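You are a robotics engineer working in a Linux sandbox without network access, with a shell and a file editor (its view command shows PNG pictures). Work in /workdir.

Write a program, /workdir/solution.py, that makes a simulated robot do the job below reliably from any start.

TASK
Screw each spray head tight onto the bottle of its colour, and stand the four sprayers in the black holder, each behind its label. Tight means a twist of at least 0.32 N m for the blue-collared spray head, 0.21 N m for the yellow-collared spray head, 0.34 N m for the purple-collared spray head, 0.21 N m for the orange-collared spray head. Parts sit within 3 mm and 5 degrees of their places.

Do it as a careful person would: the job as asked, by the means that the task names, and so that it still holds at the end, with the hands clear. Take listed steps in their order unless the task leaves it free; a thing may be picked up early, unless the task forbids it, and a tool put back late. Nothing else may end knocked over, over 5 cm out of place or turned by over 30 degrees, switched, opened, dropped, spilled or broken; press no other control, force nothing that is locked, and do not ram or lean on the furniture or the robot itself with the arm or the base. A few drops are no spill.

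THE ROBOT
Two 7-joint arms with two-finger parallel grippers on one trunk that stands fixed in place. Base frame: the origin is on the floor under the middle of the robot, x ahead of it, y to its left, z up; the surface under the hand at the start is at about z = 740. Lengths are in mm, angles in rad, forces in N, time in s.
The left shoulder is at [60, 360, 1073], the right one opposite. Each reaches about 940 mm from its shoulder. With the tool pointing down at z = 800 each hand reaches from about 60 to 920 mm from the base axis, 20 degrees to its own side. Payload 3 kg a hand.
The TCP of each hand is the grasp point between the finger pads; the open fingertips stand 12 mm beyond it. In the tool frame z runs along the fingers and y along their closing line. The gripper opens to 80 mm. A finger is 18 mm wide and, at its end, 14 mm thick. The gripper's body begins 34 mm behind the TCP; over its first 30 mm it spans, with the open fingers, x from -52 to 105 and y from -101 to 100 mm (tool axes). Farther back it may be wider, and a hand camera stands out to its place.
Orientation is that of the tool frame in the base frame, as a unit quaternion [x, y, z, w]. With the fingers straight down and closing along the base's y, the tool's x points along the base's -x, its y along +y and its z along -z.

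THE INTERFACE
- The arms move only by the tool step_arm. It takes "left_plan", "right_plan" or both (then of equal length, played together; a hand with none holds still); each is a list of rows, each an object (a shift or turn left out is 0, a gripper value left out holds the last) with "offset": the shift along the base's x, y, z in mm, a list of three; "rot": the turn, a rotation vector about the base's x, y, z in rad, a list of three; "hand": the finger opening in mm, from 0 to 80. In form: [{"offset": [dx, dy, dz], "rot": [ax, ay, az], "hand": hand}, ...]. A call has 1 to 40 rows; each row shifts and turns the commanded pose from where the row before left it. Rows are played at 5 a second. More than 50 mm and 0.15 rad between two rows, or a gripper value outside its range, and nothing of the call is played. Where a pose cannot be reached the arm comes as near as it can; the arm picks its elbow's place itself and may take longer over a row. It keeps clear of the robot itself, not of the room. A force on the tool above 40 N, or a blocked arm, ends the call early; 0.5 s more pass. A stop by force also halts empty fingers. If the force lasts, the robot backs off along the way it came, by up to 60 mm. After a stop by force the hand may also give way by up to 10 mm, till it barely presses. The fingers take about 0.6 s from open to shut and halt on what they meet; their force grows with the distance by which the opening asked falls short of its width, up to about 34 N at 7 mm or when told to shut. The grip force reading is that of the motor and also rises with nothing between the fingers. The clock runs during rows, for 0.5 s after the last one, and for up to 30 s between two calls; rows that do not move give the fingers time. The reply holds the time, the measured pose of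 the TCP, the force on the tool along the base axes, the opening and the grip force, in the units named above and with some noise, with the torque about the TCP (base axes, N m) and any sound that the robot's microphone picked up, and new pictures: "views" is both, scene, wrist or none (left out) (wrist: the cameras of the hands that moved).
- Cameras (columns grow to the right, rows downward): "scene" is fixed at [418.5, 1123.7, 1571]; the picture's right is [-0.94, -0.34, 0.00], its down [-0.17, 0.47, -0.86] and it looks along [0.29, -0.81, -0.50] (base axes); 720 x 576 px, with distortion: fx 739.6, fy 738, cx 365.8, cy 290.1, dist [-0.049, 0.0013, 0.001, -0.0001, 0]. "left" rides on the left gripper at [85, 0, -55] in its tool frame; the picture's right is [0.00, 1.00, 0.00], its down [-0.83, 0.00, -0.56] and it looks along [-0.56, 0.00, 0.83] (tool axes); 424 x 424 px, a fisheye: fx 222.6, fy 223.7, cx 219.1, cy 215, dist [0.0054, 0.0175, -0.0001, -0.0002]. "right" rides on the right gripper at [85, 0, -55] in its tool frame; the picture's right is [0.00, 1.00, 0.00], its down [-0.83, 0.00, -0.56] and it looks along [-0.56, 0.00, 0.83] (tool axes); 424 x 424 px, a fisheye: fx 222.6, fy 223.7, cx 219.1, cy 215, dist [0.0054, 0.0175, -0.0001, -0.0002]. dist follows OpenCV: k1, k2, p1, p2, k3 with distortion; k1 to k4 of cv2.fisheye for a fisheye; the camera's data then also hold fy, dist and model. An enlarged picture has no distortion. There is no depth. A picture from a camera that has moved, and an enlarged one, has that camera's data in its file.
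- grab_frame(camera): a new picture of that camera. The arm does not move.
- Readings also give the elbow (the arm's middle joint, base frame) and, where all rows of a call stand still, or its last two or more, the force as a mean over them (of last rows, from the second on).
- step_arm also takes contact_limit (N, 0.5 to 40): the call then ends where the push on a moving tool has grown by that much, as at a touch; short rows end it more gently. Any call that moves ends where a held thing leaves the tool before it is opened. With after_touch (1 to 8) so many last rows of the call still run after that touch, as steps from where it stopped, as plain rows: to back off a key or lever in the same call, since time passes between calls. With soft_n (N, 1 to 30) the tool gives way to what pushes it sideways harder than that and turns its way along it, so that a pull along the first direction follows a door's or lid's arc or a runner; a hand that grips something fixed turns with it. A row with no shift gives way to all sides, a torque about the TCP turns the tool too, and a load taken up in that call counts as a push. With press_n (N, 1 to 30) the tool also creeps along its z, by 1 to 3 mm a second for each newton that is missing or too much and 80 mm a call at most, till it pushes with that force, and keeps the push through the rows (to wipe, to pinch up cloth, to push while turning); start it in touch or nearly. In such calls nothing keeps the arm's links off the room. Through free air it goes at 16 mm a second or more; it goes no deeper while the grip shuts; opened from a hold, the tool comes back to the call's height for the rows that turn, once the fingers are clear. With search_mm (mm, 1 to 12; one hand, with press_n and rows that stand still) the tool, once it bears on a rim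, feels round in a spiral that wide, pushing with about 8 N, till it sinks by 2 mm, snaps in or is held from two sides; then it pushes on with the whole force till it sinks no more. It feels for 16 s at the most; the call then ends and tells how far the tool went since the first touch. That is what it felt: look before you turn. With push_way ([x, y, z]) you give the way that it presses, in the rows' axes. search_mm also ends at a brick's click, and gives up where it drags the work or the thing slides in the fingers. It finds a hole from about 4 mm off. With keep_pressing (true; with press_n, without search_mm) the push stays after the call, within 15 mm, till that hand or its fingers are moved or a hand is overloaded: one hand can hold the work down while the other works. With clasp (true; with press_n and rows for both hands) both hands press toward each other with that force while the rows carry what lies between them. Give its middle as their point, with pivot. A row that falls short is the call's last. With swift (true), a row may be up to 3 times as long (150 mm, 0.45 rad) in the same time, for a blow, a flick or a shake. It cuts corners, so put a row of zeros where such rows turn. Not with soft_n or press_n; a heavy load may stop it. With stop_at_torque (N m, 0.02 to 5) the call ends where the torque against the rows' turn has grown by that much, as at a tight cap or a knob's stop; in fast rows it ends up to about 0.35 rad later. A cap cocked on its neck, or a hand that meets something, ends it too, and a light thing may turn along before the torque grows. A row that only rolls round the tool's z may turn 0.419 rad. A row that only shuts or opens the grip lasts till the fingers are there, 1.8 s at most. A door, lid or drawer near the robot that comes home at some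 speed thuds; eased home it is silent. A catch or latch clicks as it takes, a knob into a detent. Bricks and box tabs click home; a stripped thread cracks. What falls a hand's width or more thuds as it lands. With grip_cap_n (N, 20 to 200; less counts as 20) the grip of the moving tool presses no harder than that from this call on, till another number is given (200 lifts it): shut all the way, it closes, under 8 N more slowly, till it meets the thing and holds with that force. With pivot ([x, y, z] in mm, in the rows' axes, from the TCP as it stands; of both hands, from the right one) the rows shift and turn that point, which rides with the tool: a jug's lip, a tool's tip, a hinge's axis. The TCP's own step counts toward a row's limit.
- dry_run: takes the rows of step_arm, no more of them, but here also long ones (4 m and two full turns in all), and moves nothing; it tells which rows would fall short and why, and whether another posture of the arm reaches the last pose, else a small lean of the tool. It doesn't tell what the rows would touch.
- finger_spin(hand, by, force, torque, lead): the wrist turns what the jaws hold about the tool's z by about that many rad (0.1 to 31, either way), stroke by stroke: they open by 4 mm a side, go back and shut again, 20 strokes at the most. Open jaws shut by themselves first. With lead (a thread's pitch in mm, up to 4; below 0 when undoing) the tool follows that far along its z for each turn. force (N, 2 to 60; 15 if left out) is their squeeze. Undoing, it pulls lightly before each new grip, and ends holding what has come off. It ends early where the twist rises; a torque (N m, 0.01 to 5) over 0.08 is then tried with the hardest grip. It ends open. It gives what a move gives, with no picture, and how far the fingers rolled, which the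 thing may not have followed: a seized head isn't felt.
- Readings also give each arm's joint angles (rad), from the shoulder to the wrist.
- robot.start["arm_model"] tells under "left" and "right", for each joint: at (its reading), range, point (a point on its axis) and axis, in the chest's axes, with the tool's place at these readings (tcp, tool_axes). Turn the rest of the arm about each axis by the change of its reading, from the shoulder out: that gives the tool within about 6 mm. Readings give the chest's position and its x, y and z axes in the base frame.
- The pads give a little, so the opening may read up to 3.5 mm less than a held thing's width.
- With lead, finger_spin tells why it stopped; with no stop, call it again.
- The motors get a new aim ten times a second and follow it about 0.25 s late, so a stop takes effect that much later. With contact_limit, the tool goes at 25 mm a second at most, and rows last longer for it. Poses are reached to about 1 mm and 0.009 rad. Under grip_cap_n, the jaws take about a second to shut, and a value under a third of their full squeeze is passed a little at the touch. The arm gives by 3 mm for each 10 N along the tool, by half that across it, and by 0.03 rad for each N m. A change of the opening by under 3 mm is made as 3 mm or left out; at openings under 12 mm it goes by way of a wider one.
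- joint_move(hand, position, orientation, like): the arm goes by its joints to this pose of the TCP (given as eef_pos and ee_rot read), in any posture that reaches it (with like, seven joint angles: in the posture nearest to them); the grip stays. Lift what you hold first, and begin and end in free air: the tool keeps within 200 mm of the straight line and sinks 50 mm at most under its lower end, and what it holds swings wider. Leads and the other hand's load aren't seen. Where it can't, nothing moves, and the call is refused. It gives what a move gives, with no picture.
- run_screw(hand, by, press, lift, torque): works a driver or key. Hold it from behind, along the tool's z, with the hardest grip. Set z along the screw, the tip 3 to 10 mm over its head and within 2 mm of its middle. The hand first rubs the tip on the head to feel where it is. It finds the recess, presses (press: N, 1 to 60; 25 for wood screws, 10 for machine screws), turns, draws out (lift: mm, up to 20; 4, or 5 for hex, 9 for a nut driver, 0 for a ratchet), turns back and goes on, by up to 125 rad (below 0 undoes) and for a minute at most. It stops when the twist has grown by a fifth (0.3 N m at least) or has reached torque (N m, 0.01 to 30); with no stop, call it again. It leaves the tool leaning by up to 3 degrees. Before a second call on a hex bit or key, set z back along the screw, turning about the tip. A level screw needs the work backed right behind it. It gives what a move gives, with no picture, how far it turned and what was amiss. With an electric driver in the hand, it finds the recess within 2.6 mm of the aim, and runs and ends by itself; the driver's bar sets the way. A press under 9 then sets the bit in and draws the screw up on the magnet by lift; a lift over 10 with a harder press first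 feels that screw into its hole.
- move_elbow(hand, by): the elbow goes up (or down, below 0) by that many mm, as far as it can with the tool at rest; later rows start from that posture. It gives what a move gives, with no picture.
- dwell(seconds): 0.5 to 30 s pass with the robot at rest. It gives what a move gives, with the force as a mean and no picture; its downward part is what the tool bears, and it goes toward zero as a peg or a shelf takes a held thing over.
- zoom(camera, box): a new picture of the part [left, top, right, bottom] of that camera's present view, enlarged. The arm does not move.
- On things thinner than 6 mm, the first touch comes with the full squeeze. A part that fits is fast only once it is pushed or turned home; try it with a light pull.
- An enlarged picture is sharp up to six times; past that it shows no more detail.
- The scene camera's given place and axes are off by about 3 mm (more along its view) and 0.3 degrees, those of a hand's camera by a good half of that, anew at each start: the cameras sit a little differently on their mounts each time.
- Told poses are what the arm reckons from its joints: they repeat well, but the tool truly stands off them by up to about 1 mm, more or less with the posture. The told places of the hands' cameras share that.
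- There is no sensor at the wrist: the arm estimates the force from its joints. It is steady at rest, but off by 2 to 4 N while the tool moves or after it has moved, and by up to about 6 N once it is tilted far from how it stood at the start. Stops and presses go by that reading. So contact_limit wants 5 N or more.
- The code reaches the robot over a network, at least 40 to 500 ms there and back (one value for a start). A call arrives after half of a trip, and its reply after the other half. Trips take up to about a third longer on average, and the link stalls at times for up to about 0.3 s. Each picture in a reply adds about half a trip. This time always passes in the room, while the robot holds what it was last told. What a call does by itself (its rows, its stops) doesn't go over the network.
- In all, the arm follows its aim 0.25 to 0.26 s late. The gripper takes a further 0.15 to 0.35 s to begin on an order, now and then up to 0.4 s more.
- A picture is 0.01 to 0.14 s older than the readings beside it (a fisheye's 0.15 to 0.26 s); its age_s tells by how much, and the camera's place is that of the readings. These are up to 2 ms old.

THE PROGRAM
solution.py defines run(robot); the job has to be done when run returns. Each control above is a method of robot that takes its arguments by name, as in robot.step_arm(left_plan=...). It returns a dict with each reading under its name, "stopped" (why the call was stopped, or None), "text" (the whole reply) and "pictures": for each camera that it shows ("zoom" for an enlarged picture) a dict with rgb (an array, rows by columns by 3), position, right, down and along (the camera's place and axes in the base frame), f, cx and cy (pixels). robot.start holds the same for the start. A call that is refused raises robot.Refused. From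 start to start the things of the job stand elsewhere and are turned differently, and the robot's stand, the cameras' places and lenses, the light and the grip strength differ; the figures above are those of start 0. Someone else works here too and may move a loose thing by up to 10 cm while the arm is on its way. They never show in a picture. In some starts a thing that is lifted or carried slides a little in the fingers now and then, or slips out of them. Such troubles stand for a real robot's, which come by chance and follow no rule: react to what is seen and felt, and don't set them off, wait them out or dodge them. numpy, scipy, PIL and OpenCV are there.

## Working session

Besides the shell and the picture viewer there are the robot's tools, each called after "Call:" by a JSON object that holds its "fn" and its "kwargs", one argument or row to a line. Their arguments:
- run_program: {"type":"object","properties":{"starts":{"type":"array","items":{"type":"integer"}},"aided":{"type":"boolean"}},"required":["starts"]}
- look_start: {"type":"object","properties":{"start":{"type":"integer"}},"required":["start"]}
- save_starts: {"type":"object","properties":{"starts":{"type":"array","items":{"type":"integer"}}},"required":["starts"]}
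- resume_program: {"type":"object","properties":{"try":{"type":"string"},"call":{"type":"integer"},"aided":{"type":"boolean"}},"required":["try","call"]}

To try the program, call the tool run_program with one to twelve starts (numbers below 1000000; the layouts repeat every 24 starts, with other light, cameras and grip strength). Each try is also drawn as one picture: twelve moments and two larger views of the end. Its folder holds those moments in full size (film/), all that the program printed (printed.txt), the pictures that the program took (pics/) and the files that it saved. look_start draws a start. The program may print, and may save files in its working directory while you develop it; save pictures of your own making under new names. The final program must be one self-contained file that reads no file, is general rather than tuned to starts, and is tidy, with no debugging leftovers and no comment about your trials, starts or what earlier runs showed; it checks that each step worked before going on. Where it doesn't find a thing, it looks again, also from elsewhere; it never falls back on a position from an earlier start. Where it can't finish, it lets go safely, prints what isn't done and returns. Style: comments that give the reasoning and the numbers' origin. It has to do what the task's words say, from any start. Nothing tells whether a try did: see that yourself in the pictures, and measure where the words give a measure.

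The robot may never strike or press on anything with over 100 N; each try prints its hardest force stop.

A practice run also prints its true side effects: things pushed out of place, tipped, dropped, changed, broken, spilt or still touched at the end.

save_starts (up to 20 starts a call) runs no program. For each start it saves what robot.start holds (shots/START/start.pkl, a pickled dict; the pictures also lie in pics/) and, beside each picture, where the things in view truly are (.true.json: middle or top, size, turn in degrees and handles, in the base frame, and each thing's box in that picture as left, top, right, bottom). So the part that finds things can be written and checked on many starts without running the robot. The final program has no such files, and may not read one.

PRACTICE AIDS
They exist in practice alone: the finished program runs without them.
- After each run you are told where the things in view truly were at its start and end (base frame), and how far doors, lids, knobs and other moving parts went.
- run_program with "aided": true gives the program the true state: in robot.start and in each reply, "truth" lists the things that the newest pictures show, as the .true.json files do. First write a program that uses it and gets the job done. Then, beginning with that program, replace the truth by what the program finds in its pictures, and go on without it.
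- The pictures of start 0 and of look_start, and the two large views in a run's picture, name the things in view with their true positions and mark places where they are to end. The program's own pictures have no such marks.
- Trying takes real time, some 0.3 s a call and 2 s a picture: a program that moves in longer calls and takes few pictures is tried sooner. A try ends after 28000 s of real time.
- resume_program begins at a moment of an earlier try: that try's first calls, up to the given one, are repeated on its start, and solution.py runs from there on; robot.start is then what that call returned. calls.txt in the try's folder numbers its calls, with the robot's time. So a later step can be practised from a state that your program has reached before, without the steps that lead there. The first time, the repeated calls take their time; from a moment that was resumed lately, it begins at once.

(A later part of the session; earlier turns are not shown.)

```bash
cd /workdir && cat src/25_things.py src/40_planning.py
```

```text
# ---------------------------------------------------------------------------------------------
# The loose things and how they can be held
# ---------------------------------------------------------------------------------------------

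DOWN = turn(y=np.pi)  # the tool with its fingers down and its camera towards -x
ROLLS = (np.eye(4), turn(z=np.pi))  # the two ways round in which the jaws can close
SHROUD = 52.0  # height of the middle of a head's flat-sided top over its collar's edge
SLIPPED_ON = 8.0  # a collar drops this far over the neck before the threads meet,
SEATED = 12.0  # and sits this far over it, about one turn later, when it is home

# pose: the tool in the thing's frame; width: of the thing there; opening: of the jaws before.
Grasp = namedtuple("Grasp", "pose width opening penalty")


def tilted(degrees):
    """The tool pointing down and leaning this far towards -x, about its closing line."""
    return turn(y=-degrees * DEG) @ DOWN


def shroud_grasps(base=0.0, tilts=(0,)):
    """By the flat sides of the head's top, best with the camera behind, where no trigger is in its way."""
    return [Grasp(shift(z=base + SHROUD) @ tilted(tilt) @ roll, 14.4, 40, abs(tilt) / 150 + penalty)
            for tilt in tilts for roll, penalty in zip(ROLLS, (0, 0.4))]


def flank_grasps(point, width, opening, tilts, swings, closing=90):
    """From either flank of a head; the jaws close across its axis, or along it with closing 0."""
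    return [Grasp(shift(*point) @ turn(x=side * 90 * DEG) @ turn(z=closing * DEG)
                  @ turn(x=swing * DEG) @ tilted(tilt) @ roll,
                  width, opening, (abs(tilt) + abs(swing)) / 300)
            for side in (-1, 1) for tilt in tilts for swing in swings for roll in ROLLS]


def round_grasps(height, width, opening, tilts):
    """From all round a bottle."""
    return [Grasp(shift(z=height) @ turn(z=side * DEG) @ tilted(tilt) @ roll, width, opening, tilt / 400)
            for side in range(0, 360, 20) for tilt in tilts for roll in ROLLS]


class Head(Thing):
    """Hangs in a ring of the rack, or lies on a flank with its tube 10 degrees up."""

    rests = [shift(z=TABLE + RING_FLOOR)] + [shift(z=TABLE + 18.5) @ turn(x=side * 100 * DEG)
                                             for side in (-1, 1)]

    def __init__(self, colour):
        super().__init__(f"{colour} head", head_parts(colour))

    def threaded(self):
        """Whether the tube goes down through a ring or a neck; nothing else holds a head so high."""
        return lean(self.pose) < 60 * DEG and place(self.pose)[2] > TABLE + 110

    def grasps(self):
        """The holds in which it can be put on a bottle."""
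        return (shroud_grasps(0, range(-60, 61, 15))
                + flank_grasps((0, 0, 7), 34, 46, range(-30, 31, 15), (-15, 0, 15)))

    def makeshift_grasps(self):
        """By the collar, the nozzle or the tube: good enough for getting it out of a corner."""
        grasps = flank_grasps((0, 0, 7), 34, 46, range(-45, 46, 15), (-20, 0, 20))
        grasps += flank_grasps((55, 0, 50), 15, 26, range(-45, 46, 15), (0,), closing=0)
        for z in (-25, -55, -85):
            grasps += flank_grasps((0, 0, z), 3.5, 22, range(-60, 61, 20), (-25, 0, 25))
        return grasps


class Bottle(Thing):
    rests = [shift(z=TABLE), shift(z=TABLE + 44) @ turn(x=98 * DEG)]

    def __init__(self, colour):
        super().__init__(f"{colour} bottle", bottle_parts(colour))
        self.height = PROFILES[colour][-1][0]

    def grasps(self):
        """By the neck, with the fingertips just short of the shoulder."""
        return round_grasps(self.height - 2, 27, 56, (0, 20, 35, 50, 65))

    def seats(self, foot):
        """The poses, all round, of a head that has dropped onto the bottle standing at foot."""
        return [shift(*foot) @ shift(z=self.height - SLIPPED_ON) @ turn(z=angle * DEG)
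                for angle in range(0, 360, 15)]


class Sprayer(Thing):
    """A bottle with its head on, in the bottle's frame with x towards the nozzle."""

    rests = Bottle.rests[:1] + [Bottle.rests[1] @ turn(z=a * DEG) for a in (-20, 45, 135, 200)]

    def __init__(self, colour, pose):
        super().__init__(f"{colour} sprayer", [], pose)
        self.colour, self.height, self.tight = colour, PROFILES[colour][-1][0], False
        self.seat(SLIPPED_ON)

    def seat(self, depth):
        """Put the collar this far down over the neck."""
        self.collar = self.height - depth
        self.parts = bottle_parts(self.colour) + [Part(part.corners + [0, 0, self.collar], part.tint)
                                                  for part in head_parts(self.colour)]

    def grasps(self):
        if upright(self):
            return shroud_grasps(self.collar, range(-30, 31, 15))
        return (shroud_grasps(self.collar, range(-75, 76, 15))
                + flank_grasps((0, 0, self.collar + 7), 34, 46, (-20, 0, 20), range(-80, 81, 20)))


def upright(thing):
    return lean(thing.pose) < 20 * DEG


# ---------------------------------------------------------------------------------------------
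# Reaching and keeping clear
# ---------------------------------------------------------------------------------------------

class Kinematics:
    """One arm, from the robot's own model of it. Works on whole stacks of poses at once."""

    def __init__(self, start, hand):
        model = start["arm_model"][hand]
        chest, self.tool = np.eye(4), np.eye(4)
        chest[:3] = np.c_[np.transpose(start["chest axes"]), start["chest position"]]
        self.tool[:3] = np.c_[np.transpose(model["tool_axes"]), model["tcp"]]
        self.tool = chest @ self.tool
        self.points = apply(chest, model["point"])
        self.axes = np.array(model["axis"]) @ chest[:3, :3].T
        self.at = np.array(model["at"])
        self.low, self.high = np.array(model["range"]).T
        self.low[3] = 0.55  # the elbow's offset makes the arm straight at 0.47 rad already

    def forward(self, joints):
        """The tool's poses, and a point on each joint's axis and its direction."""
        pose = np.tile(np.eye(4), (len(joints), 1, 1))
        points, axes = np.empty((2, len(joints), 7, 3))
        for i, (point, axis) in enumerate(zip(self.points, self.axes)):
            points[:, i], axes[:, i] = pose[:, :3, :3] @ point + place(pose), pose[:, :3, :3] @ axis
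            swing = Rotation.from_rotvec(np.outer(joints[:, i] - self.at[i], axis)).as_matrix()
            pose[:, :3, :3] = pose[:, :3, :3] @ swing
            pose[:, :3, 3] = points[:, i] - pose[:, :3, :3] @ point
        return pose @ self.tool, points, axes

    def solve(self, poses):
        """Elbow-up joint angles, and their slack (rad) to the nearest limit; -1 if out of reach."""
        poses = np.reshape(poses, (-1, 4, 4))
        joints = np.tile([0, 0.2, 0, 1.9, 0, 1.0, 0], (len(poses), 1))
        wrist = place(poses) - 200 * poses[:, :3, 2] - self.points[0]
        joints[:, 0] = np.arctan2(wrist[:, 1], wrist[:, 0])
        rest = Rotation.from_matrix((inverse(self.forward(joints)[0]) @ poses)[:, :3, :3]).as_quat()
        joints[:, 6] = 2 * np.arctan2(rest[:, 2], rest[:, 3])
        scale = np.array([1 / 300] * 3 + [1] * 3)  # 300 mm weigh as much as one radian
        for step in range(30):
            now, points, axes = self.forward(joints)
            error = difference(now, poses) * scale
            transposed = np.concatenate([np.cross(axes, place(now)[:, None] - points), axes], 2) * scale
            jacobian = np.swapaxes(transposed, 1, 2)
            # The spare joint is spent on staying away from the limits, with the elbow up.
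            wish = 0.4 * (np.exp(3 * (self.low - joints)) - np.exp(3 * (joints - self.high)))
            wish[:, 2] -= 0.1 * joints[:, 2]
            wish[:, 6] = 0
            wish = wish[..., None] * (step < 24)
            change = (wish + transposed @ np.linalg.solve(jacobian @ transposed + 2e-3 * np.eye(6),
                                                          error[..., None] - jacobian @ wish))[..., 0]
            joints += change / np.maximum(1, abs(change).max(1, keepdims=True) / 0.4)
            joints[:, :6] = np.clip(joints, self.low, self.high)[:, :6]
        middle = (self.low[6] + self.high[6]) / 2
        joints[:, 6] = middle + wrap(joints[:, 6] - middle)
        slack = np.minimum(joints - self.low, self.high - joints).min(1)
        return joints, np.where(length(error) < 0.01, slack, -1.0)

    def forearm(self, joints):
        """The middles of balls of FOREARM_RADIUS that cover the forearm and the wrist's hinge."""
        _, points, axes = self.forward(np.atleast_2d(joints))
        elbow, wrist = points[:, 3], points[:, 4]
        return np.vstack([wrist + share * (elbow - wrist) for share in np.linspace(0, 1, 8)]
                         + [wrist + side * 55 * axes[:, 5] for side in (-1, 1)])

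    def links(self, joints):
        """Upper arm, forearm and wrist as parts in the base frame."""
        points = self.forward(np.atleast_2d(joints))[1][0]
        ball = lathed([(FOREARM_RADIUS * np.sin(a), FOREARM_RADIUS * np.cos(a)) for a in (-1.2, -0.4, 0.4, 1.2)],
                      sides=8).corners
        # The arm is a third thicker at the shoulder and the elbow than at the wrist.
        return [Part(np.vstack([points[i] + (1.35 if i < 4 else 1.1) * ball for i in ends]))
                for ends in ((1, 2, 3), (3, 4), (4, 6))]


FOREARM_RADIUS = 55.0
AMPLE = 40.0  # gaps beyond this many mm are not worked out


class Obstacles:
    """Things as they stand now, ready for measuring gaps."""

    def __init__(self, things):
        self.entries = []
        for thing in things:
            corners = apply(thing.pose, list(itertools.product(*zip(*thing.bounds()))))
            self.entries.append((corners.min(0), corners.max(0), inverse(thing.pose), thing.parts))

    def gap(self, points, radius=0.0):
        """The least gap between the things and balls round these points."""
        nearest = AMPLE + radius
        if not len(points):
            return AMPLE
        columns = np.ascontiguousarray(points.T)
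        least, most = columns.min(1), columns.max(1)
        for low, high, back, parts in self.entries:
            reach = max(nearest, 0)
            if (least > high + reach).any() or (most < low - reach).any():
                continue
            local = back[:3, :3] @ within(columns, low - reach, high + reach) + back[:3, 3:]
            for part in parts if local.size else ():
                near = within(local, part.low - max(nearest, 0), part.high + max(nearest, 0))
                if near.size:
                    nearest = min(nearest, part.distance(near.T).min())
        return nearest - radius


def within(columns, low, high):
    return columns[:, ((columns > low[:, None]) & (columns < high[:, None])).all(0)]


@lru_cache
def hand_skin(opening):
    return np.vstack([part.skin(4) for part in finger_parts(opening)]
                     + [part.skin(6) for part in HAND_PARTS])


class Leg:
    """The ways from one pose of a hand to another, turning one way round.

    A state is the tool's place, how much of the turn is done, and a further turn for wriggling
    out of a corner. All are in mm: turns count by how far they swing a point LEVER mm out.
    """

    LEVER = 150.0

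    def __init__(self, start, goal, long_way, clouds, obstacles):
        self.start, self.clouds, self.obstacles = start, clouds, obstacles
        quaternion = Rotation.from_rotvec(difference(start, goal)[3:]).as_quat()
        self.yaw = wrap(2 * np.arctan2(quaternion[2], quaternion[3]))
        self.tilt = difference(start, turn(z=-self.yaw) @ goal)[3:]
        self.yaw -= long_way * np.copysign(2 * np.pi, self.yaw)
        self.swing = self.LEVER * (abs(self.yaw) + length(self.tilt)) + 1e-6
        self.ends = np.array([[*place(start), 0, 0, 0, 0], [*place(goal), self.swing, 0, 0, 0]])
        self.end_gaps = np.array([self.gaps(end) for end in self.ends])

    def pose(self, state):
        share = state[3] / self.swing
        extra, yaw, tilt = motion([[0, 0, 0, *state[4:] / self.LEVER], [0, 0, 0, 0, 0, share * self.yaw],
                                   [0, 0, 0, *share * self.tilt]])
        pose = extra @ yaw @ tilt @ self.start
        pose[:3, 3] = state[:3]
        return pose

    def gaps(self, state):
        pose = self.pose(state)
        return np.array([self.obstacles.gap(apply(pose, cloud)) for cloud in self.clouds])

    def advance(self, state, target, margin):
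        """The farthest free state on the straight way from state to target."""
        while length(target - state) > 1e-6:
            step = min(1, max(3, 0.8 * margin) / length(target - state))
            ahead = state + step * (target - state)
            # The ends are as tight as they are; the full margin is asked for only away from them.
            away = np.maximum(length(self.ends - ahead) - 10, 0)[:, None]
            if (self.gaps(ahead) < np.minimum(margin, (self.end_gaps - 1 + 0.15 * away).min(0))).any():
                return state
            state = ahead
        return target

    def free(self, states, margin):
        return all(self.advance(a, b, margin) is b for a, b in zip(states, states[1:]))

    def over(self, rise):
        """Up, across at this much over the higher end, and down."""
        raised = self.ends.copy()
        raised[:, 2] = self.ends[:, 2].max() + rise
        return [self.ends[0], raised[0], raised[1], self.ends[1]]

    def detour(self, first, last, spread, margin, rounds):
        """States from first to last round the obstacles, by two random trees; None if none found."""
        trees = [[[first]], [[last]]]  # each node is kept as the whole path that leads to it
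        for i in range(rounds):
            growing, waiting = trees[::-1] if i % 4 == 3 else trees
            path = growing[int(len(growing) * RANDOM.random() ** 0.5)]
            stride = spread * RANDOM.normal(size=7) * (RANDOM.random(7) < 0.6)
            reached = self.advance(path[-1], path[-1] + stride, margin)
            if reached is path[-1]:
                continue
            growing.append(path + [reached])
            other = min(waiting, key=lambda branch: length(branch[-1] - reached))
            if self.free([reached, other[-1]], margin):
                states = growing[-1] + other[::-1]
                return self.shortened(states if growing is trees[0] else states[::-1], margin)
        return None

    def shortened(self, states, margin):
        if len(states) < 3:
            return states
        jump = next(i for i in range(len(states) - 1, 0, -1)
                    if i == 1 or self.free([states[0], states[i]], margin))
        return states[:1] + self.shortened(states[jump:], margin)

    def stretches(self, states):
        """For each straight stretch, poses along it that are near enough to be joined by lines."""
        return [[self.pose(state) for state in np.linspace(a, b, int(length(b - a) / 60) + 2)[1:]]
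                for a, b in zip(states, states[1:]) if length(b - a) > 0.01]

    def ways(self, keep_low):
        """Free ways, each as its stretches and its margin in mm, the roomiest first."""
        if keep_low:
            # A bottle that is let slip from low down stays on its foot.
            for rise in (0, 35):
                start, first, last, goal = self.over(rise)
                if self.free([start, first], 4) and self.free([last, goal], 4):
                    states = ([first, last] if self.free([first, last], 10) else
                              self.detour(first, last, np.array([90, 90, 0, 50, 0, 0, 0]), 10, 60))
                    if states:
                        yield self.stretches([start] + states + [goal]), 10
        for margin in (25, 12, 4):
            for states in [self.over(0), list(self.ends)] + [self.over(rise) for rise in (50, 120, 220)]:
                if self.free(states, margin):
                    yield self.stretches(states), margin

    def wriggles(self):
        """Ways out of a corner, for where no plain way is free."""
        for _ in range(3):
            states = self.detour(*self.ends, np.array([40, 40, 40, 0, 40, 40, 60]), 4, 1000)
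            if states:
                yield self.stretches(states), 4
```

```bash
cd /workdir && cat src/50_cell.py
```

```text
# ---------------------------------------------------------------------------------------------
# The robot's hands
# ---------------------------------------------------------------------------------------------

ROW_TURN = 0.145  # rad; a row may turn 0.15
TOUCH = 7.0  # N; the force reading wanders by up to 4 N while the tool moves


class Hands:
    """Moves and readings. A hand's load is the thing that it holds and the tool's pose on it."""

    def __init__(self, robot):
        self.robot, self.state = robot, robot.start
        self.arms = {hand: Kinematics(robot.start, hand) for hand in HANDS}
        self.loads = {}

    def pose(self, hand):
        pose = shift(*self.state[f"{hand}_eef_pos"])
        pose[:3, :3] = Rotation.from_quat(self.state[f"{hand}_ee_rot"]).as_matrix()
        return pose

    def opening(self, hand):
        return self.state[f"{hand}_grip_width"]

    def joints(self, hand):
        return np.array(self.state[f"{hand}_joint angles"])

    def body(self, hand):
        return Thing(hand, finger_parts(round(self.opening(hand))) + HAND_PARTS, self.pose(hand))

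    def arm(self, hand):
        return Thing(f"{hand}-arm", self.arms[hand].links(self.joints(hand)), np.eye(4))

    def load(self, hand):
        return self.loads[hand][0] if hand in self.loads else None

    def attach(self, hand, thing):
        """From now on the thing, where it is believed to be, moves with the hand."""
        self.loads[hand] = thing, inverse(thing.pose) @ self.pose(hand)

    def holding_at(self, hand, pose):
        """The tool's pose that brings its load to this pose."""
        return pose @ self.loads[hand][1]

    def rows(self, hand, poses):
        poses = np.array([self.pose(hand), *poses])
        return [{"offset": twist[:3].tolist(), "rot": twist[3:].tolist()}
                for twist in difference(poses[:-1], poses[1:])]

    def play(self, hand, rows, **options):
        """Play rows; returns why they were stopped, or None."""
        for first in range(0, len(rows), 40):
            self.state = self.robot.step_arm(**{f"{hand}_plan": rows[first:first + 40]}, **options)
            if self.state["stopped"]:
                break
        for holder, (thing, hold) in list(self.loads.items()):
            thing.pose = self.pose(holder) @ inverse(hold)
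            if self.opening(holder) < 1.0:  # even a tube keeps the jaws 2 mm apart
                del self.loads[holder]
                raise Trouble(f"the {thing.name} slipped out of the {holder} hand")
        return self.state["stopped"]

    def follow(self, hand, stretches, step, **options):
        """Go through the poses at step mm a row, pausing after each stretch to keep its corner."""
        poses = [self.pose(hand)]
        for stretch in stretches:
            for pose in stretch:
                poses += list(line(poses[-1], pose, step, min(ROW_TURN, step / Leg.LEVER)))
            poses += poses[-1:] * 2
        return self.play(hand, self.rows(hand, poses[1:]), **options)

    def move(self, hand, goal, step=20, within=1.5, **options):
        """Go straight to a pose, and make up for what the arm falls short."""
        for _ in range(3):
            miss = difference(self.pose(hand), goal)
            if length(miss[:3]) < within and length(miss[3:]) < within / 100:
                return
            stopped = self.follow(hand, [[goal]], step, **options)
            if stopped:
                raise Trouble(stopped)
        if length(place(self.pose(hand)) - place(goal)) > 3 + within:
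            raise Trouble(f"the {hand} hand does not get to its place")

    def lower(self, hand, depth):
        """Go down gently by depth at most; returns whether something was touched."""
        return bool(self.play(hand, [{"offset": [0, 0, -1.5]}] * int(depth / 1.5), contact_limit=5))

    def grip(self, hand, opening):
        """Work the jaws; the still rows cover the gripper's delay."""
        self.play(hand, [{"hand": float(opening)}, {}, {}])

    def in_reach(self, hand, poses):
        """Whether the robot says that it can go through these poses."""
        poses = poses[::-(len(poses) // 40 + 1)][::-1]
        try:
            reply = self.robot.dry_run(**{f"{hand}_plan": self.rows(hand, poses)})
        except self.robot.Refused:
            return False
        return "fall short" not in reply["text"]


# ---------------------------------------------------------------------------------------------
# The work cell: where things are, and getting about among them
# ---------------------------------------------------------------------------------------------

# Standard deviations (mm, rad) of what is known of a pose before a look.
FLAT = [30, 30, 0.3, 1e-3, 1e-3, 0.2]  # standing on a level surface
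LOOSE = [20, 20, 20, 0.3, 0.3, 0.3]
HANGING = [20, 20, 1, 0.03, 0.03, 0.3]
HELD = [4, 1, 4, 0.05, 0.15, 0.05]  # in the tool frame, where the pads fix y
MATCHED = 0.65  # a thing in its true pose matches about 0.9 of its outline, in a false one 0.4


def gaze(eye, target):
    """The tool's pose that puts its camera at eye, aimed at target, with the fingers below."""
    x, y, z = np.subtract(target, eye)
    # The camera sits at (85, 0, -55) in the tool frame and is turned 34 degrees to the fingers.
    tilt = np.arctan2(np.hypot(x, y), -z) / DEG - 34
    return shift(*eye) @ turn(z=np.arctan2(y, x)) @ tilted(tilt) @ shift(-85, 0, 55)


class Cell:
    def __init__(self, robot):
        self.robot, self.hands = robot, Hands(robot)
        self.holder, self.rack = Thing("holder", holder_parts()), Thing("rack", rack_parts())
        self.room = Thing("room", room_parts())
        self.labels = None
        self.loose = []
        self.white = {camera: np.ones(3) for camera in (*HANDS, "scene")}
        self.corrections = {hand: np.zeros(3) for hand in HANDS}
        self.start_poses = {hand: self.hands.pose(hand) for hand in HANDS}

    def known(self, *but):
        return [thing for thing in (self.holder, self.rack, *self.loose)
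                if thing.pose is not None and thing not in but]

    def in_sight(self):
        return self.known() + [*map(self.hands.body, HANDS), *map(self.hands.arm, HANDS)]

    def cup(self, colour):
        return self.holder.pose @ shift(y=CUP_YS[self.labels.index(colour)], z=CUP_FLOOR)

    # Pictures

    def view(self, camera, picture):
        if camera == "scene":  # its 3 mm and 0.3 degrees come to 8 mm at the table
            return View(picture, self.white[camera], camera, camera, 8.0)
        tool = self.hands.pose(camera)
        return View(picture, self.white[camera], camera, (camera, *np.round(place(tool))), 0.8,
                    tool[:3, :3] @ self.corrections[camera])

    def overview(self, cameras=(*HANDS, "scene")):
        return [self.view(camera, self.robot.grab_frame(camera=camera)["pictures"][camera])
                for camera in cameras]

    def close_ups(self, cameras, point, radius):
        """Enlarged views of a ball, from those of the cameras that have it in their picture."""
        views = []
        for camera in cameras:
            # A hand's camera sees the point now as it saw this other one at the start.
            lens = View(self.robot.start["pictures"][camera], 1, camera, camera, 0)
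            seen = point if camera == "scene" else apply(
                self.start_poses[camera] @ inverse(self.hands.pose(camera)), point)
            pixel = lens.project(seen)[0]
            if lens.contains(pixel, 15):
                half = np.clip(radius * lens.focal[0] / length(seen - lens.eye), lens.size[0] / 12, 140)
                pixel = np.clip(pixel, half, lens.size - half)
                box = [int(edge) for edge in (*pixel - half, *pixel + half)]
                views.append(self.view(camera, self.robot.zoom(camera=camera, box=box)["pictures"]["zoom"]))
        return views

    def balance(self):
        """Take the white of each camera from the bench, the palest thing in front of the robot."""
        spots = [(x, y, TABLE) for x in range(480, 860, 10) for y in range(-260, 100, 10)]
        for view in self.overview():
            pixels = view.project(spots)
            colours = sample(view.rgb, pixels[view.contains(pixels)][None])[0]
            pale = colours.min(1) >= np.percentile(colours.min(1), 60)
            self.white[view.camera] = self.white[view.camera] * np.median(colours[pale], 0)

    def calibrate(self, hand):
        """Find how the camera sits on its mount from where it sees the open fingers' pads."""
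        tool = self.hands.pose(hand)
        pads = Thing("pads", PAD_PARTS, tool)
        views = [view for y in (-45, 45) for view in self.close_ups([hand], apply(tool, (0, y, 3)), 24)]
        for view in views:
            view.doubt = 1e-3
        if fit({pads: (tool, [5, 5, 5, 1e-4, 1e-4, 1e-4])}, views, [], 5)[pads] < MATCHED:
            return False
        self.corrections[hand] = self.corrections[hand] - place(inverse(tool) @ pads.pose)
        return True

    # Finding things

    def doubt(self, thing):
        """What is known of a thing's pose before a look; an upright bottle is set level for it."""
        for hand in HANDS:
            if self.hands.load(hand) is thing:
                return self.hands.pose(hand), HELD
        if thing is self.holder:
            return thing.pose, [30, 30, 0.3, 1e-3, 1e-3, 0.01]
        x, y, z = place(thing.pose)
        if isinstance(thing, Head):
            if upright(thing) and abs(z - TABLE - RING_FLOOR) < 10:
                thing.pose = shift(x, y, TABLE + RING_FLOOR) @ turn(z=heading(thing.pose))
                return thing.pose, HANGING
        elif lean(thing.pose) < 7 * DEG and abs(z - TABLE) < 10:
            in_cup = (abs(apply(inverse(self.holder.pose), (x, y, z))[:2]) < (50, 200)).all()
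            thing.pose = shift(x, y, TABLE + in_cup * CUP_FLOOR) @ turn(z=heading(thing.pose))
            return thing.pose, FLAT
        return thing.pose, LOOSE

    def match(self, things, views, reach=10.0):
        """Fit things to the views; returns the worst share of matched outline among them."""
        doubts = {thing: self.doubt(thing) for thing in things}
        return min(fit(doubts, views, self.in_sight(), reach).values()) if views else 0.0

    def best_match(self, thing, guesses, views):
        """Leave the thing in the best pose that the guesses lead to; returns how well it matches."""
        best = (0.0, None)
        for guess in guesses:
            thing.pose = guess
            fit({thing: (guess, LOOSE)}, views, self.in_sight(), 20)
            best = max(best, (self.match([thing], views), thing.pose), key=lambda result: result[0])
            if best[0] > 0.93:
                break
        share, thing.pose = best
        return share

    def confirm(self, thing, views):
        """Whether a thing still is where it was; its pose, known from close by, is kept if so."""
        pose = thing.pose
        middle, radius = thing.ball()
        for closer in (False, True):
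            views = self.close_ups((*HANDS, "scene"), middle, radius + 20) if closer else views
            if self.match([thing], views, 8) > MATCHED:
                if length(thing.ball()[0] - middle) < 4:
                    thing.pose = pose
                return True
            thing.pose = pose
        return False

    def find(self, thing, views):
        """Search the bench and its borders for a thing; its pose is None if it does not show."""
        low, high = apply(self.holder.pose, BENCH + [(-40, -110, 0), (-22, 90, 0)])[:, :2]
        guesses = search(thing, thing.rests, views, self.known(thing), low, high)
        if not isinstance(thing, Head) and self.best_match(thing, guesses, views) > 0.85:
            return True
        tried = []
        for guess in guesses:
            thing.pose = guess
            middle, radius = thing.ball()
            if any(length(middle - other) < 40 for other in tried):
                continue
            tried.append(middle)
            close = self.close_ups((*HANDS, "scene"), middle, radius + 45)
            corners = np.clip(middle[:2] + [[-radius - 70], [radius + 70]], low, high)
            nearby = search(thing, thing.rests + [None], close, self.known(thing), *corners) if close else []
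            if self.best_match(thing, nearby, close) > MATCHED:
                return True
        thing.pose = None
        return False

    def find_holder(self, views):
        self.holder.pose = search_holder(views)
        fit({self.holder: (self.holder.pose, FLAT)}, views, self.in_sight(), 20)
        self.labels = read_labels(self.holder.pose, views)
        self.holder.parts = holder_parts(self.labels or ())
        self.room.pose = self.holder.pose = self.holder.pose if self.labels else None

    def find_rack(self):
        """The white rack hardly shows on the white bench, but the heads that hang in it do."""
        spots = np.array([place(thing.pose) for thing in self.known()
                          if isinstance(thing, Head) and upright(thing)])
        if not len(spots):
            return
        spots = spots[np.argsort(spots[:, 0])]
        along = spots[-1] - spots[0] if len(spots) > 1 else self.holder.pose[:3, 0]
        rings = np.round(length(spots - spots[0]) / RING_PITCH)
        middle = shift(*spots.mean(0)[:2], TABLE) @ turn(z=np.arctan2(along[1], along[0]))
        # With an end ring empty, the edges tell which end that is.
        options = [middle @ shift(-RING_XS[0] - RING_PITCH * (first + rings.mean()))
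                   for first in range(max(1, len(RING_XS) - int(rings[-1])))]
        views = self.close_ups((*HANDS, "scene"), spots.mean(0) - (0, 0, 60), 200) if options[1:] else []
        self.rack.pose = None
        self.rack.pose = max(options, key=lambda pose: edge_strength(
            Thing("rack", self.rack.parts, pose), views, self.in_sight()))

    # Getting about

    def obstacles(self, *but, hand=None):
        """All that is known, but for some things; with hand given, the other hand as well."""
        things = self.known(*but) + ([self.room] if self.room.pose is not None else [])
        return Obstacles(things + ([self.hands.body(OTHER[hand])] if hand else []))

    def routes(self, hand, start, roll, goal, clouds, obstacles, keep_low=False):
        """Ways from start, where the wrist has this roll, to goal that the whole arm can go."""
        arm = self.hands.arms[hand]

        def workable(stretches):
            joints, slack = arm.solve(sum(stretches, []))
            # A jump of the wrist's roll means that the way leads across its stop.
            return (slack.min() > 0 and abs(np.diff(joints[:, 6], prepend=roll)).max() < 2.5
                    and obstacles.gap(arm.forearm(joints), FOREARM_RADIUS) > 0)

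        def roll_jump(leg):
            joints, _ = arm.solve([start] + sum(leg.stretches(leg.ends), []))
            return abs(np.diff(joints[:, 6], prepend=roll)).max()

        legs = [Leg(start, goal, long_way, clouds, obstacles) for long_way in (False, True)]
        legs = [leg for leg in legs if roll_jump(leg) < 2.5]
        ways = itertools.chain(*[leg.ways(keep_low) for leg in legs], *[leg.wriggles() for leg in legs[:1]])
        return (way for way in ways if workable(way[0]))

    def travel(self, hand, goal):
        """Take a hand and its load to a pose, clear of everything."""
        hands, load = self.hands, self.hands.load(hand)
        start = hands.pose(hand)
        if length(difference(start, goal) * [1, 1, 1, 100, 100, 100]) < 5:
            return
        clouds = [hand_skin(round(hands.opening(hand)))]
        if load:
            clouds.append(apply(inverse(start) @ load.pose, load.skin()))
        keep_low = isinstance(load, (Bottle, Sprayer)) and upright(load)
        for stretches, margin in self.routes(hand, start, hands.joints(hand)[6], goal, clouds,
                                             self.obstacles(load, hand=hand), keep_low):
            if hands.in_reach(hand, sum(stretches, [])):
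                stopped = hands.follow(hand, stretches, min(2 * margin, 30 if load else 45))
                if stopped:
                    raise Trouble(stopped)
                hands.move(hand, goal, within=3)
                return
        raise Trouble(f"the {hand} hand finds no way to {place(goal).round()}")

    def stand_by(self, hand, *spots):
        """Park a hand on its own side of where the other will work, watching that place."""
        spots = np.array(spots)
        target = np.r_[spots.mean(0)[:2], TABLE + 120]
        side = 1 if hand == "left" else -1
        # 380 mm leave room for both wrists; and a hand stays on its own side of the robot.
        y = side * max((side * spots[:, 1]).max() + 380, 150)
        self.travel(hand, gaze((min(target[0], 500), y, TABLE + 430), target))
```

```bash
cd /workdir && sed -n 1,280p src/60_job.py
```

```text
# ---------------------------------------------------------------------------------------------
# Picking up and setting down
# ---------------------------------------------------------------------------------------------

STANDOFF = 60.0  # mm back from a grasp: clear of the thing, and with all of it in the picture
HOVER = 12.0  # mm over the table at which things are carried
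OVER_CUPS = 42.0  # mm over the cups' floor; the holder rises 30 above it
DRAW = 140.0  # mm by which a head is raised: the tube is 117 long, and a ring 10 deep


class Handler:
    def __init__(self, cell):
        self.cell, self.hands = cell, cell.hands

    def room_for(self, pose, opening, obstacles):
        """The least gap of an open hand on its way in to a pose."""
        return min(obstacles.gap(apply(pose @ shift(z=-back), hand_skin(opening)))
                   for back in (0, 15, 35, STANDOFF))

    def choose(self, thing, grasps, goals, hands=HANDS, rise=OVER_CUPS, start=None):
        """The easiest (hand, grasp, goal) for taking a thing to one of the goals, or None."""
        start = thing.pose if start is None else start
        obstacles = self.cell.obstacles(thing)
        itself = Obstacles([Thing(thing.name, thing.parts, np.eye(4))])
        rooms = [self.room_for(start @ grasp.pose, grasp.opening, obstacles)
                 if (start @ grasp.pose)[2, 2] < 0.2 else 0 for grasp in grasps]
        usable = [(grasp, room) for grasp, room in zip(grasps, rooms)
                  if room > 2.5 and self.room_for(grasp.pose, grasp.opening, itself) > 0.5]
        if not usable or not goals:
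            return None
        poses = np.array([start, *goals])[:, None] @ np.array([grasp.pose for grasp, _ in usable])
        options = []
        for hand in hands:
            joints, slack = self.hands.arms[hand].solve(
                [poses, poses @ shift(z=-STANDOFF), shift(z=rise) @ poses])
            joints = joints.reshape(3, *poses.shape[:2], 7)[0]
            slack = slack.reshape(3, *poses.shape[:2]).min(0)
            for k, g in np.argwhere(np.minimum(slack[0], slack[1:]) > 0.12) + (1, 0):
                # Slack counts up to 0.6 rad and room up to 15 mm; much twisting counts against.
                merit = (min(slack[0, g], slack[k, g], 0.6) + min(usable[g][1], 15) / 40
                         - usable[g][0].penalty - 0.02 * abs(joints[k, g] - joints[0, g]).sum())
                options.append((merit, hand, k, g, joints[[0, k], g]))
        for _, hand, k, g, joints in sorted(options, key=lambda option: -option[0]):
            grasp, room = usable[g]
            if (obstacles.gap(self.hands.arms[hand].forearm(joints), FOREARM_RADIUS) > 5
                    and self.room_for(poses[k, g], grasp.opening, obstacles) > min(room - 1, 8)):
                return hand, grasp, goals[k - 1]
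        return None

    def measure(self, hand, things, ball=None, cameras=None):
        """Look closely at things, and put their poses right as this hand reckons them."""
        middle, radius = ball or things[0].ball()
        before = [thing.pose for thing in things]
        views = []
        # If the usual cameras do not do, the others join in.
        cameras = cameras or HANDS
        for group in (cameras, [camera for camera in (*HANDS, "scene") if camera not in cameras]):
            views += self.cell.close_ups(group, middle, radius + 15)
            for view in views:
                # Each arm stands up to 1 mm off its told pose; the working one is the reference.
                view.doubt = {hand: 0.3, OTHER[hand]: 2.0}.get(view.camera, view.doubt)
            if self.cell.match(things, views, 15) > MATCHED:
                if self.hands.load(hand) in things:
                    self.hands.attach(hand, self.hands.load(hand))
                return
            for thing, pose in zip(things, before):
                thing.pose = pose
        raise Trouble(f"the {' or the '.join(thing.name for thing in things)} is not where it was")

    def close_in(self, hand, thing, grasp):
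        """Go to a thing, look whether it is still there, and shut the jaws on it."""
        hands = self.hands
        if abs(hands.opening(hand) - grasp.opening) > 2:
            hands.grip(hand, grasp.opening)
        self.cell.travel(hand, thing.pose @ grasp.pose @ shift(z=-STANDOFF))
        self.measure(hand, [thing], cameras=[hand, "scene"] if isinstance(thing, Head) else [hand])
        hands.move(hand, thing.pose @ grasp.pose @ shift(z=-35))
        hands.move(hand, thing.pose @ grasp.pose, step=5, within=0.7, contact_limit=TOUCH)
        hands.grip(hand, 0)
        # The pads give, so that the opening reads up to 3.5 mm short.
        if not grasp.width - 4.5 < hands.opening(hand) < grasp.width + 3 or hands.opening(hand) < 1:
            raise Trouble(f"the {hand} hand missed the {thing.name}")

    def take(self, hand, thing, grasp):
        self.close_in(hand, thing, grasp)
        self.hands.attach(hand, thing)

    def lift(self, hand, height):
        self.hands.move(hand, shift(z=height) @ self.hands.pose(hand), step=12, within=2)

    def lift_out(self, hand):
        """Raise what was just taken; a lying head is left to travel, which can wriggle it out."""
        hands, thing = self.hands, self.hands.load(hand)
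        if not isinstance(thing, Head):
            self.lift(hand, HOVER if upright(thing) else 60)
        elif thing.threaded():
            hands.move(hand, hands.holding_at(hand, thing.pose @ shift(z=DRAW)), step=12, within=2)

    def release(self, hand, opening):
        """Open the jaws and draw the hand back."""
        away = self.hands.pose(hand) @ shift(z=-STANDOFF)
        self.hands.loads.pop(hand, None)
        self.hands.grip(hand, opening)
        self.hands.move(hand, away, within=5)

    def set_down(self, hand, goal, opening):
        """Carry a hand's load to a pose on the table and leave it there."""
        hands, thing = self.hands, self.hands.load(hand)
        self.cell.travel(hand, hands.holding_at(hand, shift(z=HOVER) @ goal))
        self.measure(hand, [thing], cameras=[hand])
        hands.move(hand, hands.holding_at(hand, shift(z=5) @ goal), step=5)
        hands.lower(hand, 12)
        self.release(hand, opening)
        self.measure(hand, [thing], cameras=[hand])

    def transfer(self, thing, hand, grasp, goal):
        self.cell.stand_by(OTHER[hand], place(thing.pose), place(goal))
        self.take(hand, thing, grasp)
        self.lift_out(hand)
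        self.set_down(hand, goal, grasp.opening)


# ---------------------------------------------------------------------------------------------
# The job
# ---------------------------------------------------------------------------------------------

# Places for the two cameras and what they aim at, in the holder's frame. The first pair covers
# the bench; the others look in behind whatever hides something from it.
LOOKOUTS = [{"left": ((-240, 250, 430), (-30, 160, 0)), "right": ((-240, -220, 430), (-50, -250, 60))},
            {"left": ((-130, 330, 400), (-100, 80, 0)), "right": ((-150, -420, 420), (-80, -200, 0))},
            {"left": ((-380, 120, 380), (-80, 40, 0)), "right": ((-380, -330, 380), (-80, -200, 0))}]
WAIST = 95.0  # height at which the left hand holds a bottle: 58 mm wide, and below the trigger
PRESS = 20.0  # N; pressed down so hard, a bottle stands still against the thread's friction
IN_CUP = 10.0  # mm from a cup's middle; a bottle has up to 6 of play there
CENTRED = (1.5, 1.5, 2.0, 2.5)  # mm, for one setting after another; the task allows 3


class Job:
    def __init__(self, robot):
        self.cell = Cell(robot)
        self.hands, self.handler = self.cell.hands, Handler(self.cell)
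        self.bottles = {colour: Bottle(colour) for colour in COLOURS}
        self.heads = {colour: Head(colour) for colour in COLOURS}
        self.sprayers = {}
        self.cell.loose += [*self.bottles.values(), *self.heads.values()]
        self.uncalibrated = set(HANDS)

    # Looking over the bench

    def find_holder(self):
        cell = self.cell
        for x, y in ((None, None), (480, -60), (420, -250), (560, 60)):
            for hand, side in (("left", 270), ("right", -270)) if x else ():
                cell.travel(hand, shift(x, y + side, TABLE + 390) @ DOWN)
            cell.balance()
            cell.find_holder(cell.overview())
            if cell.labels:
                return
        raise Trouble("the holder and its labels are not to be seen")

    def survey(self):
        """Confirm where the loose things are, and search for those that are not there."""
        cell = self.cell
        if not cell.labels:
            self.find_holder()
        missing = [thing for thing in cell.loose if thing not in map(self.hands.load, HANDS)]
        for lookout in LOOKOUTS:
            for hand in sorted(HANDS, key=lambda hand: place(self.hands.pose(hand))[2]):
                cell.travel(hand, gaze(*apply(cell.holder.pose, lookout[hand])))
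                if hand in self.uncalibrated and self.hands.opening(hand) > 79.5 and cell.calibrate(hand):
                    self.uncalibrated.remove(hand)
            views = cell.overview()
            for thing in missing:
                if thing.pose is not None and not cell.confirm(thing, views):
                    thing.pose = None
            missing = [thing for thing in missing if thing.pose is None and not cell.find(thing, views)]
            if not missing:
                break
        if cell.rack.pose is None:
            cell.find_rack()

    # A place to work

    def waist_grasp(self, thing, pose):
        """How the left hand can hold a bottle that stands at this pose, or None."""
        foot = shift(*place(pose))
        if self.hands.arms["right"].solve([foot @ shift(z=z) @ DOWN for z in (180, 340)])[1].min() < 0.2:
            return None
        # The nozzle sweeps a circle of 65 mm.
        if Obstacles(self.cell.known(thing, *map(self.hands.load, HANDS))).gap(
                apply(foot, [(0, 0, z) for z in (30, 90, 150)]), 65) < 10:
            return None
        # From the left and 22 degrees down, which keeps the camera below the hand off the table.
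        grasps = [Grasp(inverse(pose) @ foot @ shift(z=WAIST) @ turn(z=side * DEG) @ tilted(68)
                        @ shift(z=-1), 59, 80, abs(side + 100) / 300) for side in range(-140, -69, 10)]
        choice = self.handler.choose(thing, grasps, [pose], ["left"], start=pose)
        return choice and choice[1]

    def free_spots(self):
        """Spots on the bench in front of the holder, those between the two arms first."""
        spots = itertools.product((-175, -205, -235), range(-210, 211, 30))
        return [apply(self.cell.holder.pose, (x, y, 0))
                for x, y in sorted(spots, key=lambda spot: 2 * abs(spot[0] + 175) + abs(spot[1] + 90))]

    def plan_standing(self, thing):
        """How to stand a bottle where both hands can work on it: () if it does, None if no way."""
        if upright(thing) and place(thing.pose)[2] < TABLE + 2 and self.waist_grasp(thing, thing.pose):
            return ()
        for spot in self.free_spots():
            foot = shift(*spot[:2], TABLE)
            if self.waist_grasp(thing, foot @ turn(z=-90 * DEG)):
                goals = [foot @ turn(z=angle * DEG) for angle in range(0, 360, 30)]
                return self.handler.choose(thing, thing.grasps(), goals)
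        return None

    def stand_for_work(self, thing):
        plan = self.plan_standing(thing)
        if plan is None:
            raise Trouble(f"the {thing.name} cannot be brought to a place for work")
        if plan:
            self.handler.transfer(thing, *plan)

    # Putting a head on

    def plan_freeing(self, head):
        """How to lay a head that lies in a corner out in the open, or None."""
        rest = min(Head.rests[1:], key=lambda pose: abs(pose[2, 1] - head.pose[2, 1]))
        others, skin = Obstacles(self.cell.known(head)), head.skin()
        goals = (shift(*spot[:2]) @ turn(z=angle * DEG) @ rest
                 for spot in self.free_spots() for angle in range(0, 360, 45))
        goals = (goal for goal in goals if others.gap(apply(goal, skin)) > 35
                 and others.gap(place(goal)[None] + (0, 0, 80), 100) > 5)
        return self.handler.choose(head, head.makeshift_grasps(), list(itertools.islice(goals, 24)))

    def plan_fetching(self, head, seats):
        """How to take a head to one of these seats, or None; best with the hand that will screw."""
        return (self.handler.choose(head, head.grasps(), seats, ["right"], rise=DRAW)
                or self.handler.choose(head, head.grasps(), seats, ["left"], rise=DRAW))

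    def fetch(self, head, bottle):
        """Get a head into a hand in such a way that it can be put on the bottle."""
        seats = bottle.seats(place(bottle.pose))
        plan = self.plan_fetching(head, seats)
        freeing = None if plan else self.plan_freeing(head)
        if freeing:
            self.handler.transfer(head, *freeing)
            plan = self.plan_fetching(head, seats)
        if not plan:
            raise Trouble(f"the {head.name} cannot be got hold of")
        hand, grasp, _ = plan
        self.cell.stand_by(OTHER[hand], place(head.pose), place(bottle.pose))
        self.handler.take(hand, head, grasp)
        self.handler.lift_out(hand)

    def mount(self, colour):
        """Feed a head's tube into its bottle and drop its collar over the neck."""
        hands, handler, cell = self.hands, self.handler, self.cell
        head, bottle = self.heads[colour], self.bottles[colour]
        if head not in map(hands.load, HANDS):
            self.fetch(head, bottle)
        hand = next(hand for hand in HANDS if hands.load(hand) is head)
        seats, obstacles = bottle.seats(place(bottle.pose)), cell.obstacles(head)
        tools = np.array([hands.holding_at(hand, seat) for seat in seats])
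        slack = hands.arms[hand].solve([tools, shift(z=DRAW) @ tools])[1].reshape(2, -1).min(0)
        room = np.array([handler.room_for(tool, 46, obstacles) for tool in tools])
        # With the jaws closing along y, this hand's camera looks square to the other hand's.
        merit = np.minimum(slack, 0.4) + np.minimum(room, 3) / 4 + 0.25 * abs(tools[:, 1, 1])
        facing = turn(z=heading(seats[merit.argmax()]))

        def over_mouth(height, x=0.0, y=0.0):
            mouth = shift(*place(bottle.pose)) @ shift(z=bottle.height)
            return hands.holding_at(hand, mouth @ facing @ shift(x, y, height))

        bend, _, tip = -np.array(TUBE[-1])
        cell.stand_by(OTHER[hand], place(bottle.pose))
        cell.travel(hand, over_mouth(tip + 25, bend))
        handler.measure(hand, [head, bottle], (apply(bottle.pose, (0, 0, 200)), 140))
        hands.move(hand, over_mouth(tip + 8, bend), within=1)
```

```bash
cd /workdir && sed -n 281,540p src/60_job.py
```

```text
        hands.move(hand, over_mouth(tip - 25, bend), step=5, contact_limit=TOUCH)
        hands.move(hand, over_mouth(8), step=5, contact_limit=TOUCH)
        # The collar has under 1 mm of play, about what the arm misses by, and sliding it on the rim
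        # would drag the light bottle along. So it hops, on a spiral round where the neck is seen.
        for hop in range(16):
            handler.measure(hand, [head, bottle], (apply(bottle.pose, (0, 0, 140)), 65))
            x, y = 0.4 * max(hop - 1, 0) ** 0.5 * np.array([np.cos(2.4 * hop), np.sin(2.4 * hop)])
            hands.move(hand, over_mouth(2.5, x, y), step=5, within=0.35)
            hands.lower(hand, 15)
            if place(head.pose)[2] < TABLE + bottle.height - SLIPPED_ON / 2:
                break
        else:
            raise Trouble(f"the {head.name} does not go onto the neck")
        sprayer = self.sprayers[colour] = Sprayer(colour, shift(*place(bottle.pose)) @ facing)
        cell.loose = [sprayer] + [thing for thing in cell.loose if thing not in (head, bottle)]
        hands.attach(hand, sprayer)
        if hand != "right" or hands.pose(hand)[2, 2] > -0.995:
            handler.release(hand, 46)

    # Screwing

    def roll_left(self):
        """How far the right wrist can still turn clockwise, with 0.2 rad to spare."""
        return self.hands.arms["right"].high[6] - self.hands.joints("right")[6] - 0.2

    def regrip(self, sprayer):
        """Take hold of the head the way round that leaves the wrist the longest stroke."""
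        if self.hands.load("right"):
            self.handler.release("right", 40)
        grasps = shroud_grasps(sprayer.collar)
        joints, slack = self.hands.arms["right"].solve([sprayer.pose @ grasp.pose for grasp in grasps])
        self.handler.take("right", sprayer, grasps[np.where(slack > 0.15, joints[:, 6], 9).argmin()])

    def turning_rows(self, sprayer, angle):
        """Rows that turn the right hand clockwise about the bottle's axis."""
        axis, tool = apply(sprayer.pose, (0, 0, sprayer.collar)), self.hands.pose("right")
        angles = np.linspace(0, angle, int(angle / ROW_TURN) + 2)[1:]
        return self.hands.rows("right", [turn_about(axis, -part) @ tool for part in angles])

    def run_down(self, sprayer, angle):
        """Turn the head by this much, pressing the bottle onto the table to keep it still."""
        turned = 0.0
        while angle - turned > 0.02:
            if not self.hands.load("right") or self.roll_left() < min(1.0, angle - turned):
                self.regrip(sprayer)
            stroke = min(self.roll_left(), angle - turned)
            standing = sprayer.pose @ turn(z=-stroke)
            # The still rows let the push build up before the turn begins.
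            stopped = self.hands.play("right", [{}] * 4 + self.turning_rows(sprayer, stroke), press_n=PRESS)
            if stopped:
                raise Trouble(stopped)
            turned += stroke
            sprayer.seat(min(SEATED, sprayer.height - sprayer.collar
                             + (SEATED - SLIPPED_ON) * stroke / (2 * np.pi)))
            sprayer.pose = standing
            self.handler.release("right", 40)

    def twist(self):
        """The twist between the hands in N m, but for an offset; each arm's estimate is rough."""
        state = self.hands.state
        return (state["right_ft_torque"][2] - state["left_ft_torque"][2]) / 2

    def tighten(self, sprayer, limit):
        """With both hands holding, turn in small steps until the twist is ample; False if never."""
        hands = self.hands
        slack_twist, width, ample = self.twist(), hands.opening("right"), 0
        for _ in range(int(limit / (3 * DEG))):
            prised = hands.opening("right") > width + 0.5
            stopped = hands.play("right", self.turning_rows(sprayer, 3 * DEG) + [{}, {}])
            if stopped:
                raise Trouble(stopped)
            # The readings wander by 0.15 N m, so a second sign is awaited: the flat head prises the
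            # jaws open once the twist exceeds their squeeze times the pads' width, about 0.55 N m.
            twist = self.twist() - slack_twist
            ample = ample + 1 if twist > TIGHT[sprayer.colour] + 0.15 else 0
            if ample >= 2 and (prised or twist > 1) or ample >= 10:
                return True
        return False

    def screw(self, sprayer):
        """Run the head down and tighten it.

        The trigger would strike a hand that held the bottle all the way round, so the left hand
        holds on only while the nozzle points away from it.
        """
        cell, handler = self.cell, self.handler
        least = 400 * DEG if sprayer.height - sprayer.collar < SEATED else 0.0
        for _ in range(4):
            waist = self.waist_grasp(sprayer, shift(*place(sprayer.pose)) @ turn(z=-90 * DEG))
            if not waist:
                raise Trouble(f"the left hand has no room at the {sprayer.name}")
            approach = turn(z=-90 * DEG) @ waist.pose
            away = np.arctan2(approach[1, 2], approach[0, 2])
            cell.stand_by("left", place(sprayer.pose))
            self.run_down(sprayer, least + (heading(sprayer.pose) - least - away - 60 * DEG) % (2 * np.pi))
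            self.regrip(sprayer)
            handler.close_in("left", sprayer, waist._replace(pose=turn(z=-heading(sprayer.pose)) @ approach))
            sprayer.tight = self.tighten(sprayer, min(120 * DEG, self.roll_left()))
            handler.release("right", 40)
            handler.release("left", 80)
            if sprayer.tight:
                return
            least = 0.0
        raise Trouble(f"the head of the {sprayer.name} does not come tight")

    # Into the holder

    def off_centre(self, sprayer):
        """How far a sprayer's foot is from the middle of its cup's floor; inf if it leans."""
        if sprayer.pose is None or lean(sprayer.pose) > 3 * DEG:
            return np.inf
        return length(place(sprayer.pose) - place(self.cell.cup(sprayer.colour)))

    def plan_shelving(self, sprayer):
        """How to take a sprayer to its cup, or None; best with the nozzle pointing from the label."""
        cup = self.cell.cup(sprayer.colour)
        neighbours = Obstacles(self.cell.known(sprayer, self.cell.holder))
        if self.off_centre(sprayer) < IN_CUP:
            choices = [[heading(sprayer.pose) - heading(cup)]]
        else:
            choices = [np.arange(-limit, limit + 1, 15) * DEG for limit in (0, 30, 180)]
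        for angles in choices:
            goals = [cup @ turn(z=angle) for angle in angles]
            goals = [goal for goal in goals if neighbours.gap(apply(goal, sprayer.skin())) > 3]
            plan = self.handler.choose(sprayer, sprayer.grasps(), goals)
            if plan:
                return plan
        return None

    def shelve(self, sprayer):
        """Stand a sprayer in its cup, or set it anew if it is in there already."""
        hands, handler, cell = self.hands, self.handler, self.cell
        plan = self.plan_shelving(sprayer)
        if not plan:
            self.stand_for_work(sprayer)
            plan = self.plan_shelving(sprayer)
        if not plan:
            raise Trouble(f"no hand can take the {sprayer.name} to its cup")
        hand, grasp, goal = plan
        facing = inverse(cell.cup(sprayer.colour)) @ goal

        def over_floor(height, x=0.0):
            return cell.cup(sprayer.colour) @ shift(x, 0, height) @ facing

        def measure():
            handler.measure(hand, [sprayer, cell.holder], (apply(sprayer.pose, (0, 0, 70)), 115))

        cell.stand_by(OTHER[hand], place(sprayer.pose), place(goal))
        handler.take(hand, sprayer, grasp)
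        if self.off_centre(sprayer) >= IN_CUP:
            handler.lift_out(hand)
            # It stays low, where a fall would not topple it, until it is just before its label.
            before = over_floor(HOVER - CUP_FLOOR, LABEL_X - 58)
            if upright(sprayer) and Obstacles(cell.known(sprayer)).gap(apply(before, sprayer.skin())) > 12:
                cell.travel(hand, hands.holding_at(hand, before))
                measure()
            cell.travel(hand, hands.holding_at(hand, over_floor(OVER_CUPS)))
            measure()
            hands.move(hand, hands.holding_at(hand, over_floor(OVER_CUPS - 10)), step=10, within=1)
        hands.move(hand, hands.holding_at(hand, over_floor(4)), step=5, contact_limit=TOUCH)
        measure()
        hands.move(hand, hands.holding_at(hand, over_floor(3)), step=5, within=0.5)
        hands.lower(hand, 10)
        handler.release(hand, grasp.opening)
        measure()

    # The whole

    def make(self, colour):
        """Take one colour on from wherever it has got to."""
        if colour not in self.sprayers:
            self.stand_for_work(self.bottles[colour])
            self.mount(colour)
        elif not self.sprayers[colour].tight:
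            self.stand_for_work(self.sprayers[colour])
        if not self.sprayers[colour].tight:
            self.screw(self.sprayers[colour])
        for allowed in CENTRED:
            self.shelve(self.sprayers[colour])
            if self.off_centre(self.sprayers[colour]) < allowed:
                return
        raise Trouble(f"the {colour} sprayer does not stand in the middle of its cup")

    def next_colour(self, left, failures):
        """Work in hand first, then the nearest bottle, of those colours that can be begun."""
        def rank(colour):
            if self.heads[colour] in map(self.hands.load, HANDS):
                return -1, 0
            if colour in self.sprayers:
                return failures[colour] // 3, 0
            return failures[colour] // 3, length(place(self.bottles[colour].pose) - self.free_spots()[0])

        def found(colour):
            things = [self.sprayers[colour]] if colour in self.sprayers else [self.bottles[colour],
                                                                            self.heads[colour]]
            return all(thing.pose is not None for thing in things)

        def possible(colour):
            head, bottle = self.heads[colour], self.bottles[colour]
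            return (colour in self.sprayers or head in map(self.hands.load, HANDS)
                    or self.plan_standing(bottle) is not None
                    and (self.plan_fetching(head, bottle.seats(self.free_spots()[0]))
                         or self.plan_freeing(head)))

        return next(filter(possible, sorted(filter(found, left), key=rank)), None)

    def back_off(self):
        """After a mishap: free the hands and get them clear, without dropping anything."""
        hands, handler = self.hands, self.handler
        for hand in HANDS[::-1]:
            load = hands.load(hand)
            if isinstance(load, Head):
                if upright(load) and place(load.pose)[2] < TABLE + 280:
                    handler.lift(hand, TABLE + 285 - place(load.pose)[2])
            elif load and place(load.pose)[2] > TABLE + 10:
                others = Obstacles(self.cell.known(load))
                spot = min((spot for spot in self.free_spots() if others.gap(spot[None] + (0, 0, 40), 60) > 5),
                           key=lambda spot: length(spot - place(load.pose)))
                handler.set_down(hand, shift(*spot) @ turn(z=heading(load.pose)), hands.opening(hand) + 20)
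            elif place(hands.pose(hand))[2] < TABLE + 220:
                handler.release(hand, min(80, hands.opening(hand) + 16))

    def run(self):
        left, failures = list(COLOURS), dict.fromkeys(COLOURS, 0)
        unsure = True
        for _ in range(20):
            colour = None
            try:
                if unsure or not left:
                    self.back_off()
                    self.survey()
                    left = [colour for colour in COLOURS
                            if colour in left or self.off_centre(self.sprayers[colour]) > 8]
                colour = self.next_colour(left, failures)
                if not colour:
                    break
                self.make(colour)
                left.remove(colour)
                unsure = False
            except Trouble as trouble:
                print(f"Looking again: {trouble}")
                failures[colour] = failures.get(colour, 0) + 1
                unsure = True
        for colour in left:
            print(f"Not done: the {colour} sprayer")


def run(robot):
    Job(robot).run()
```

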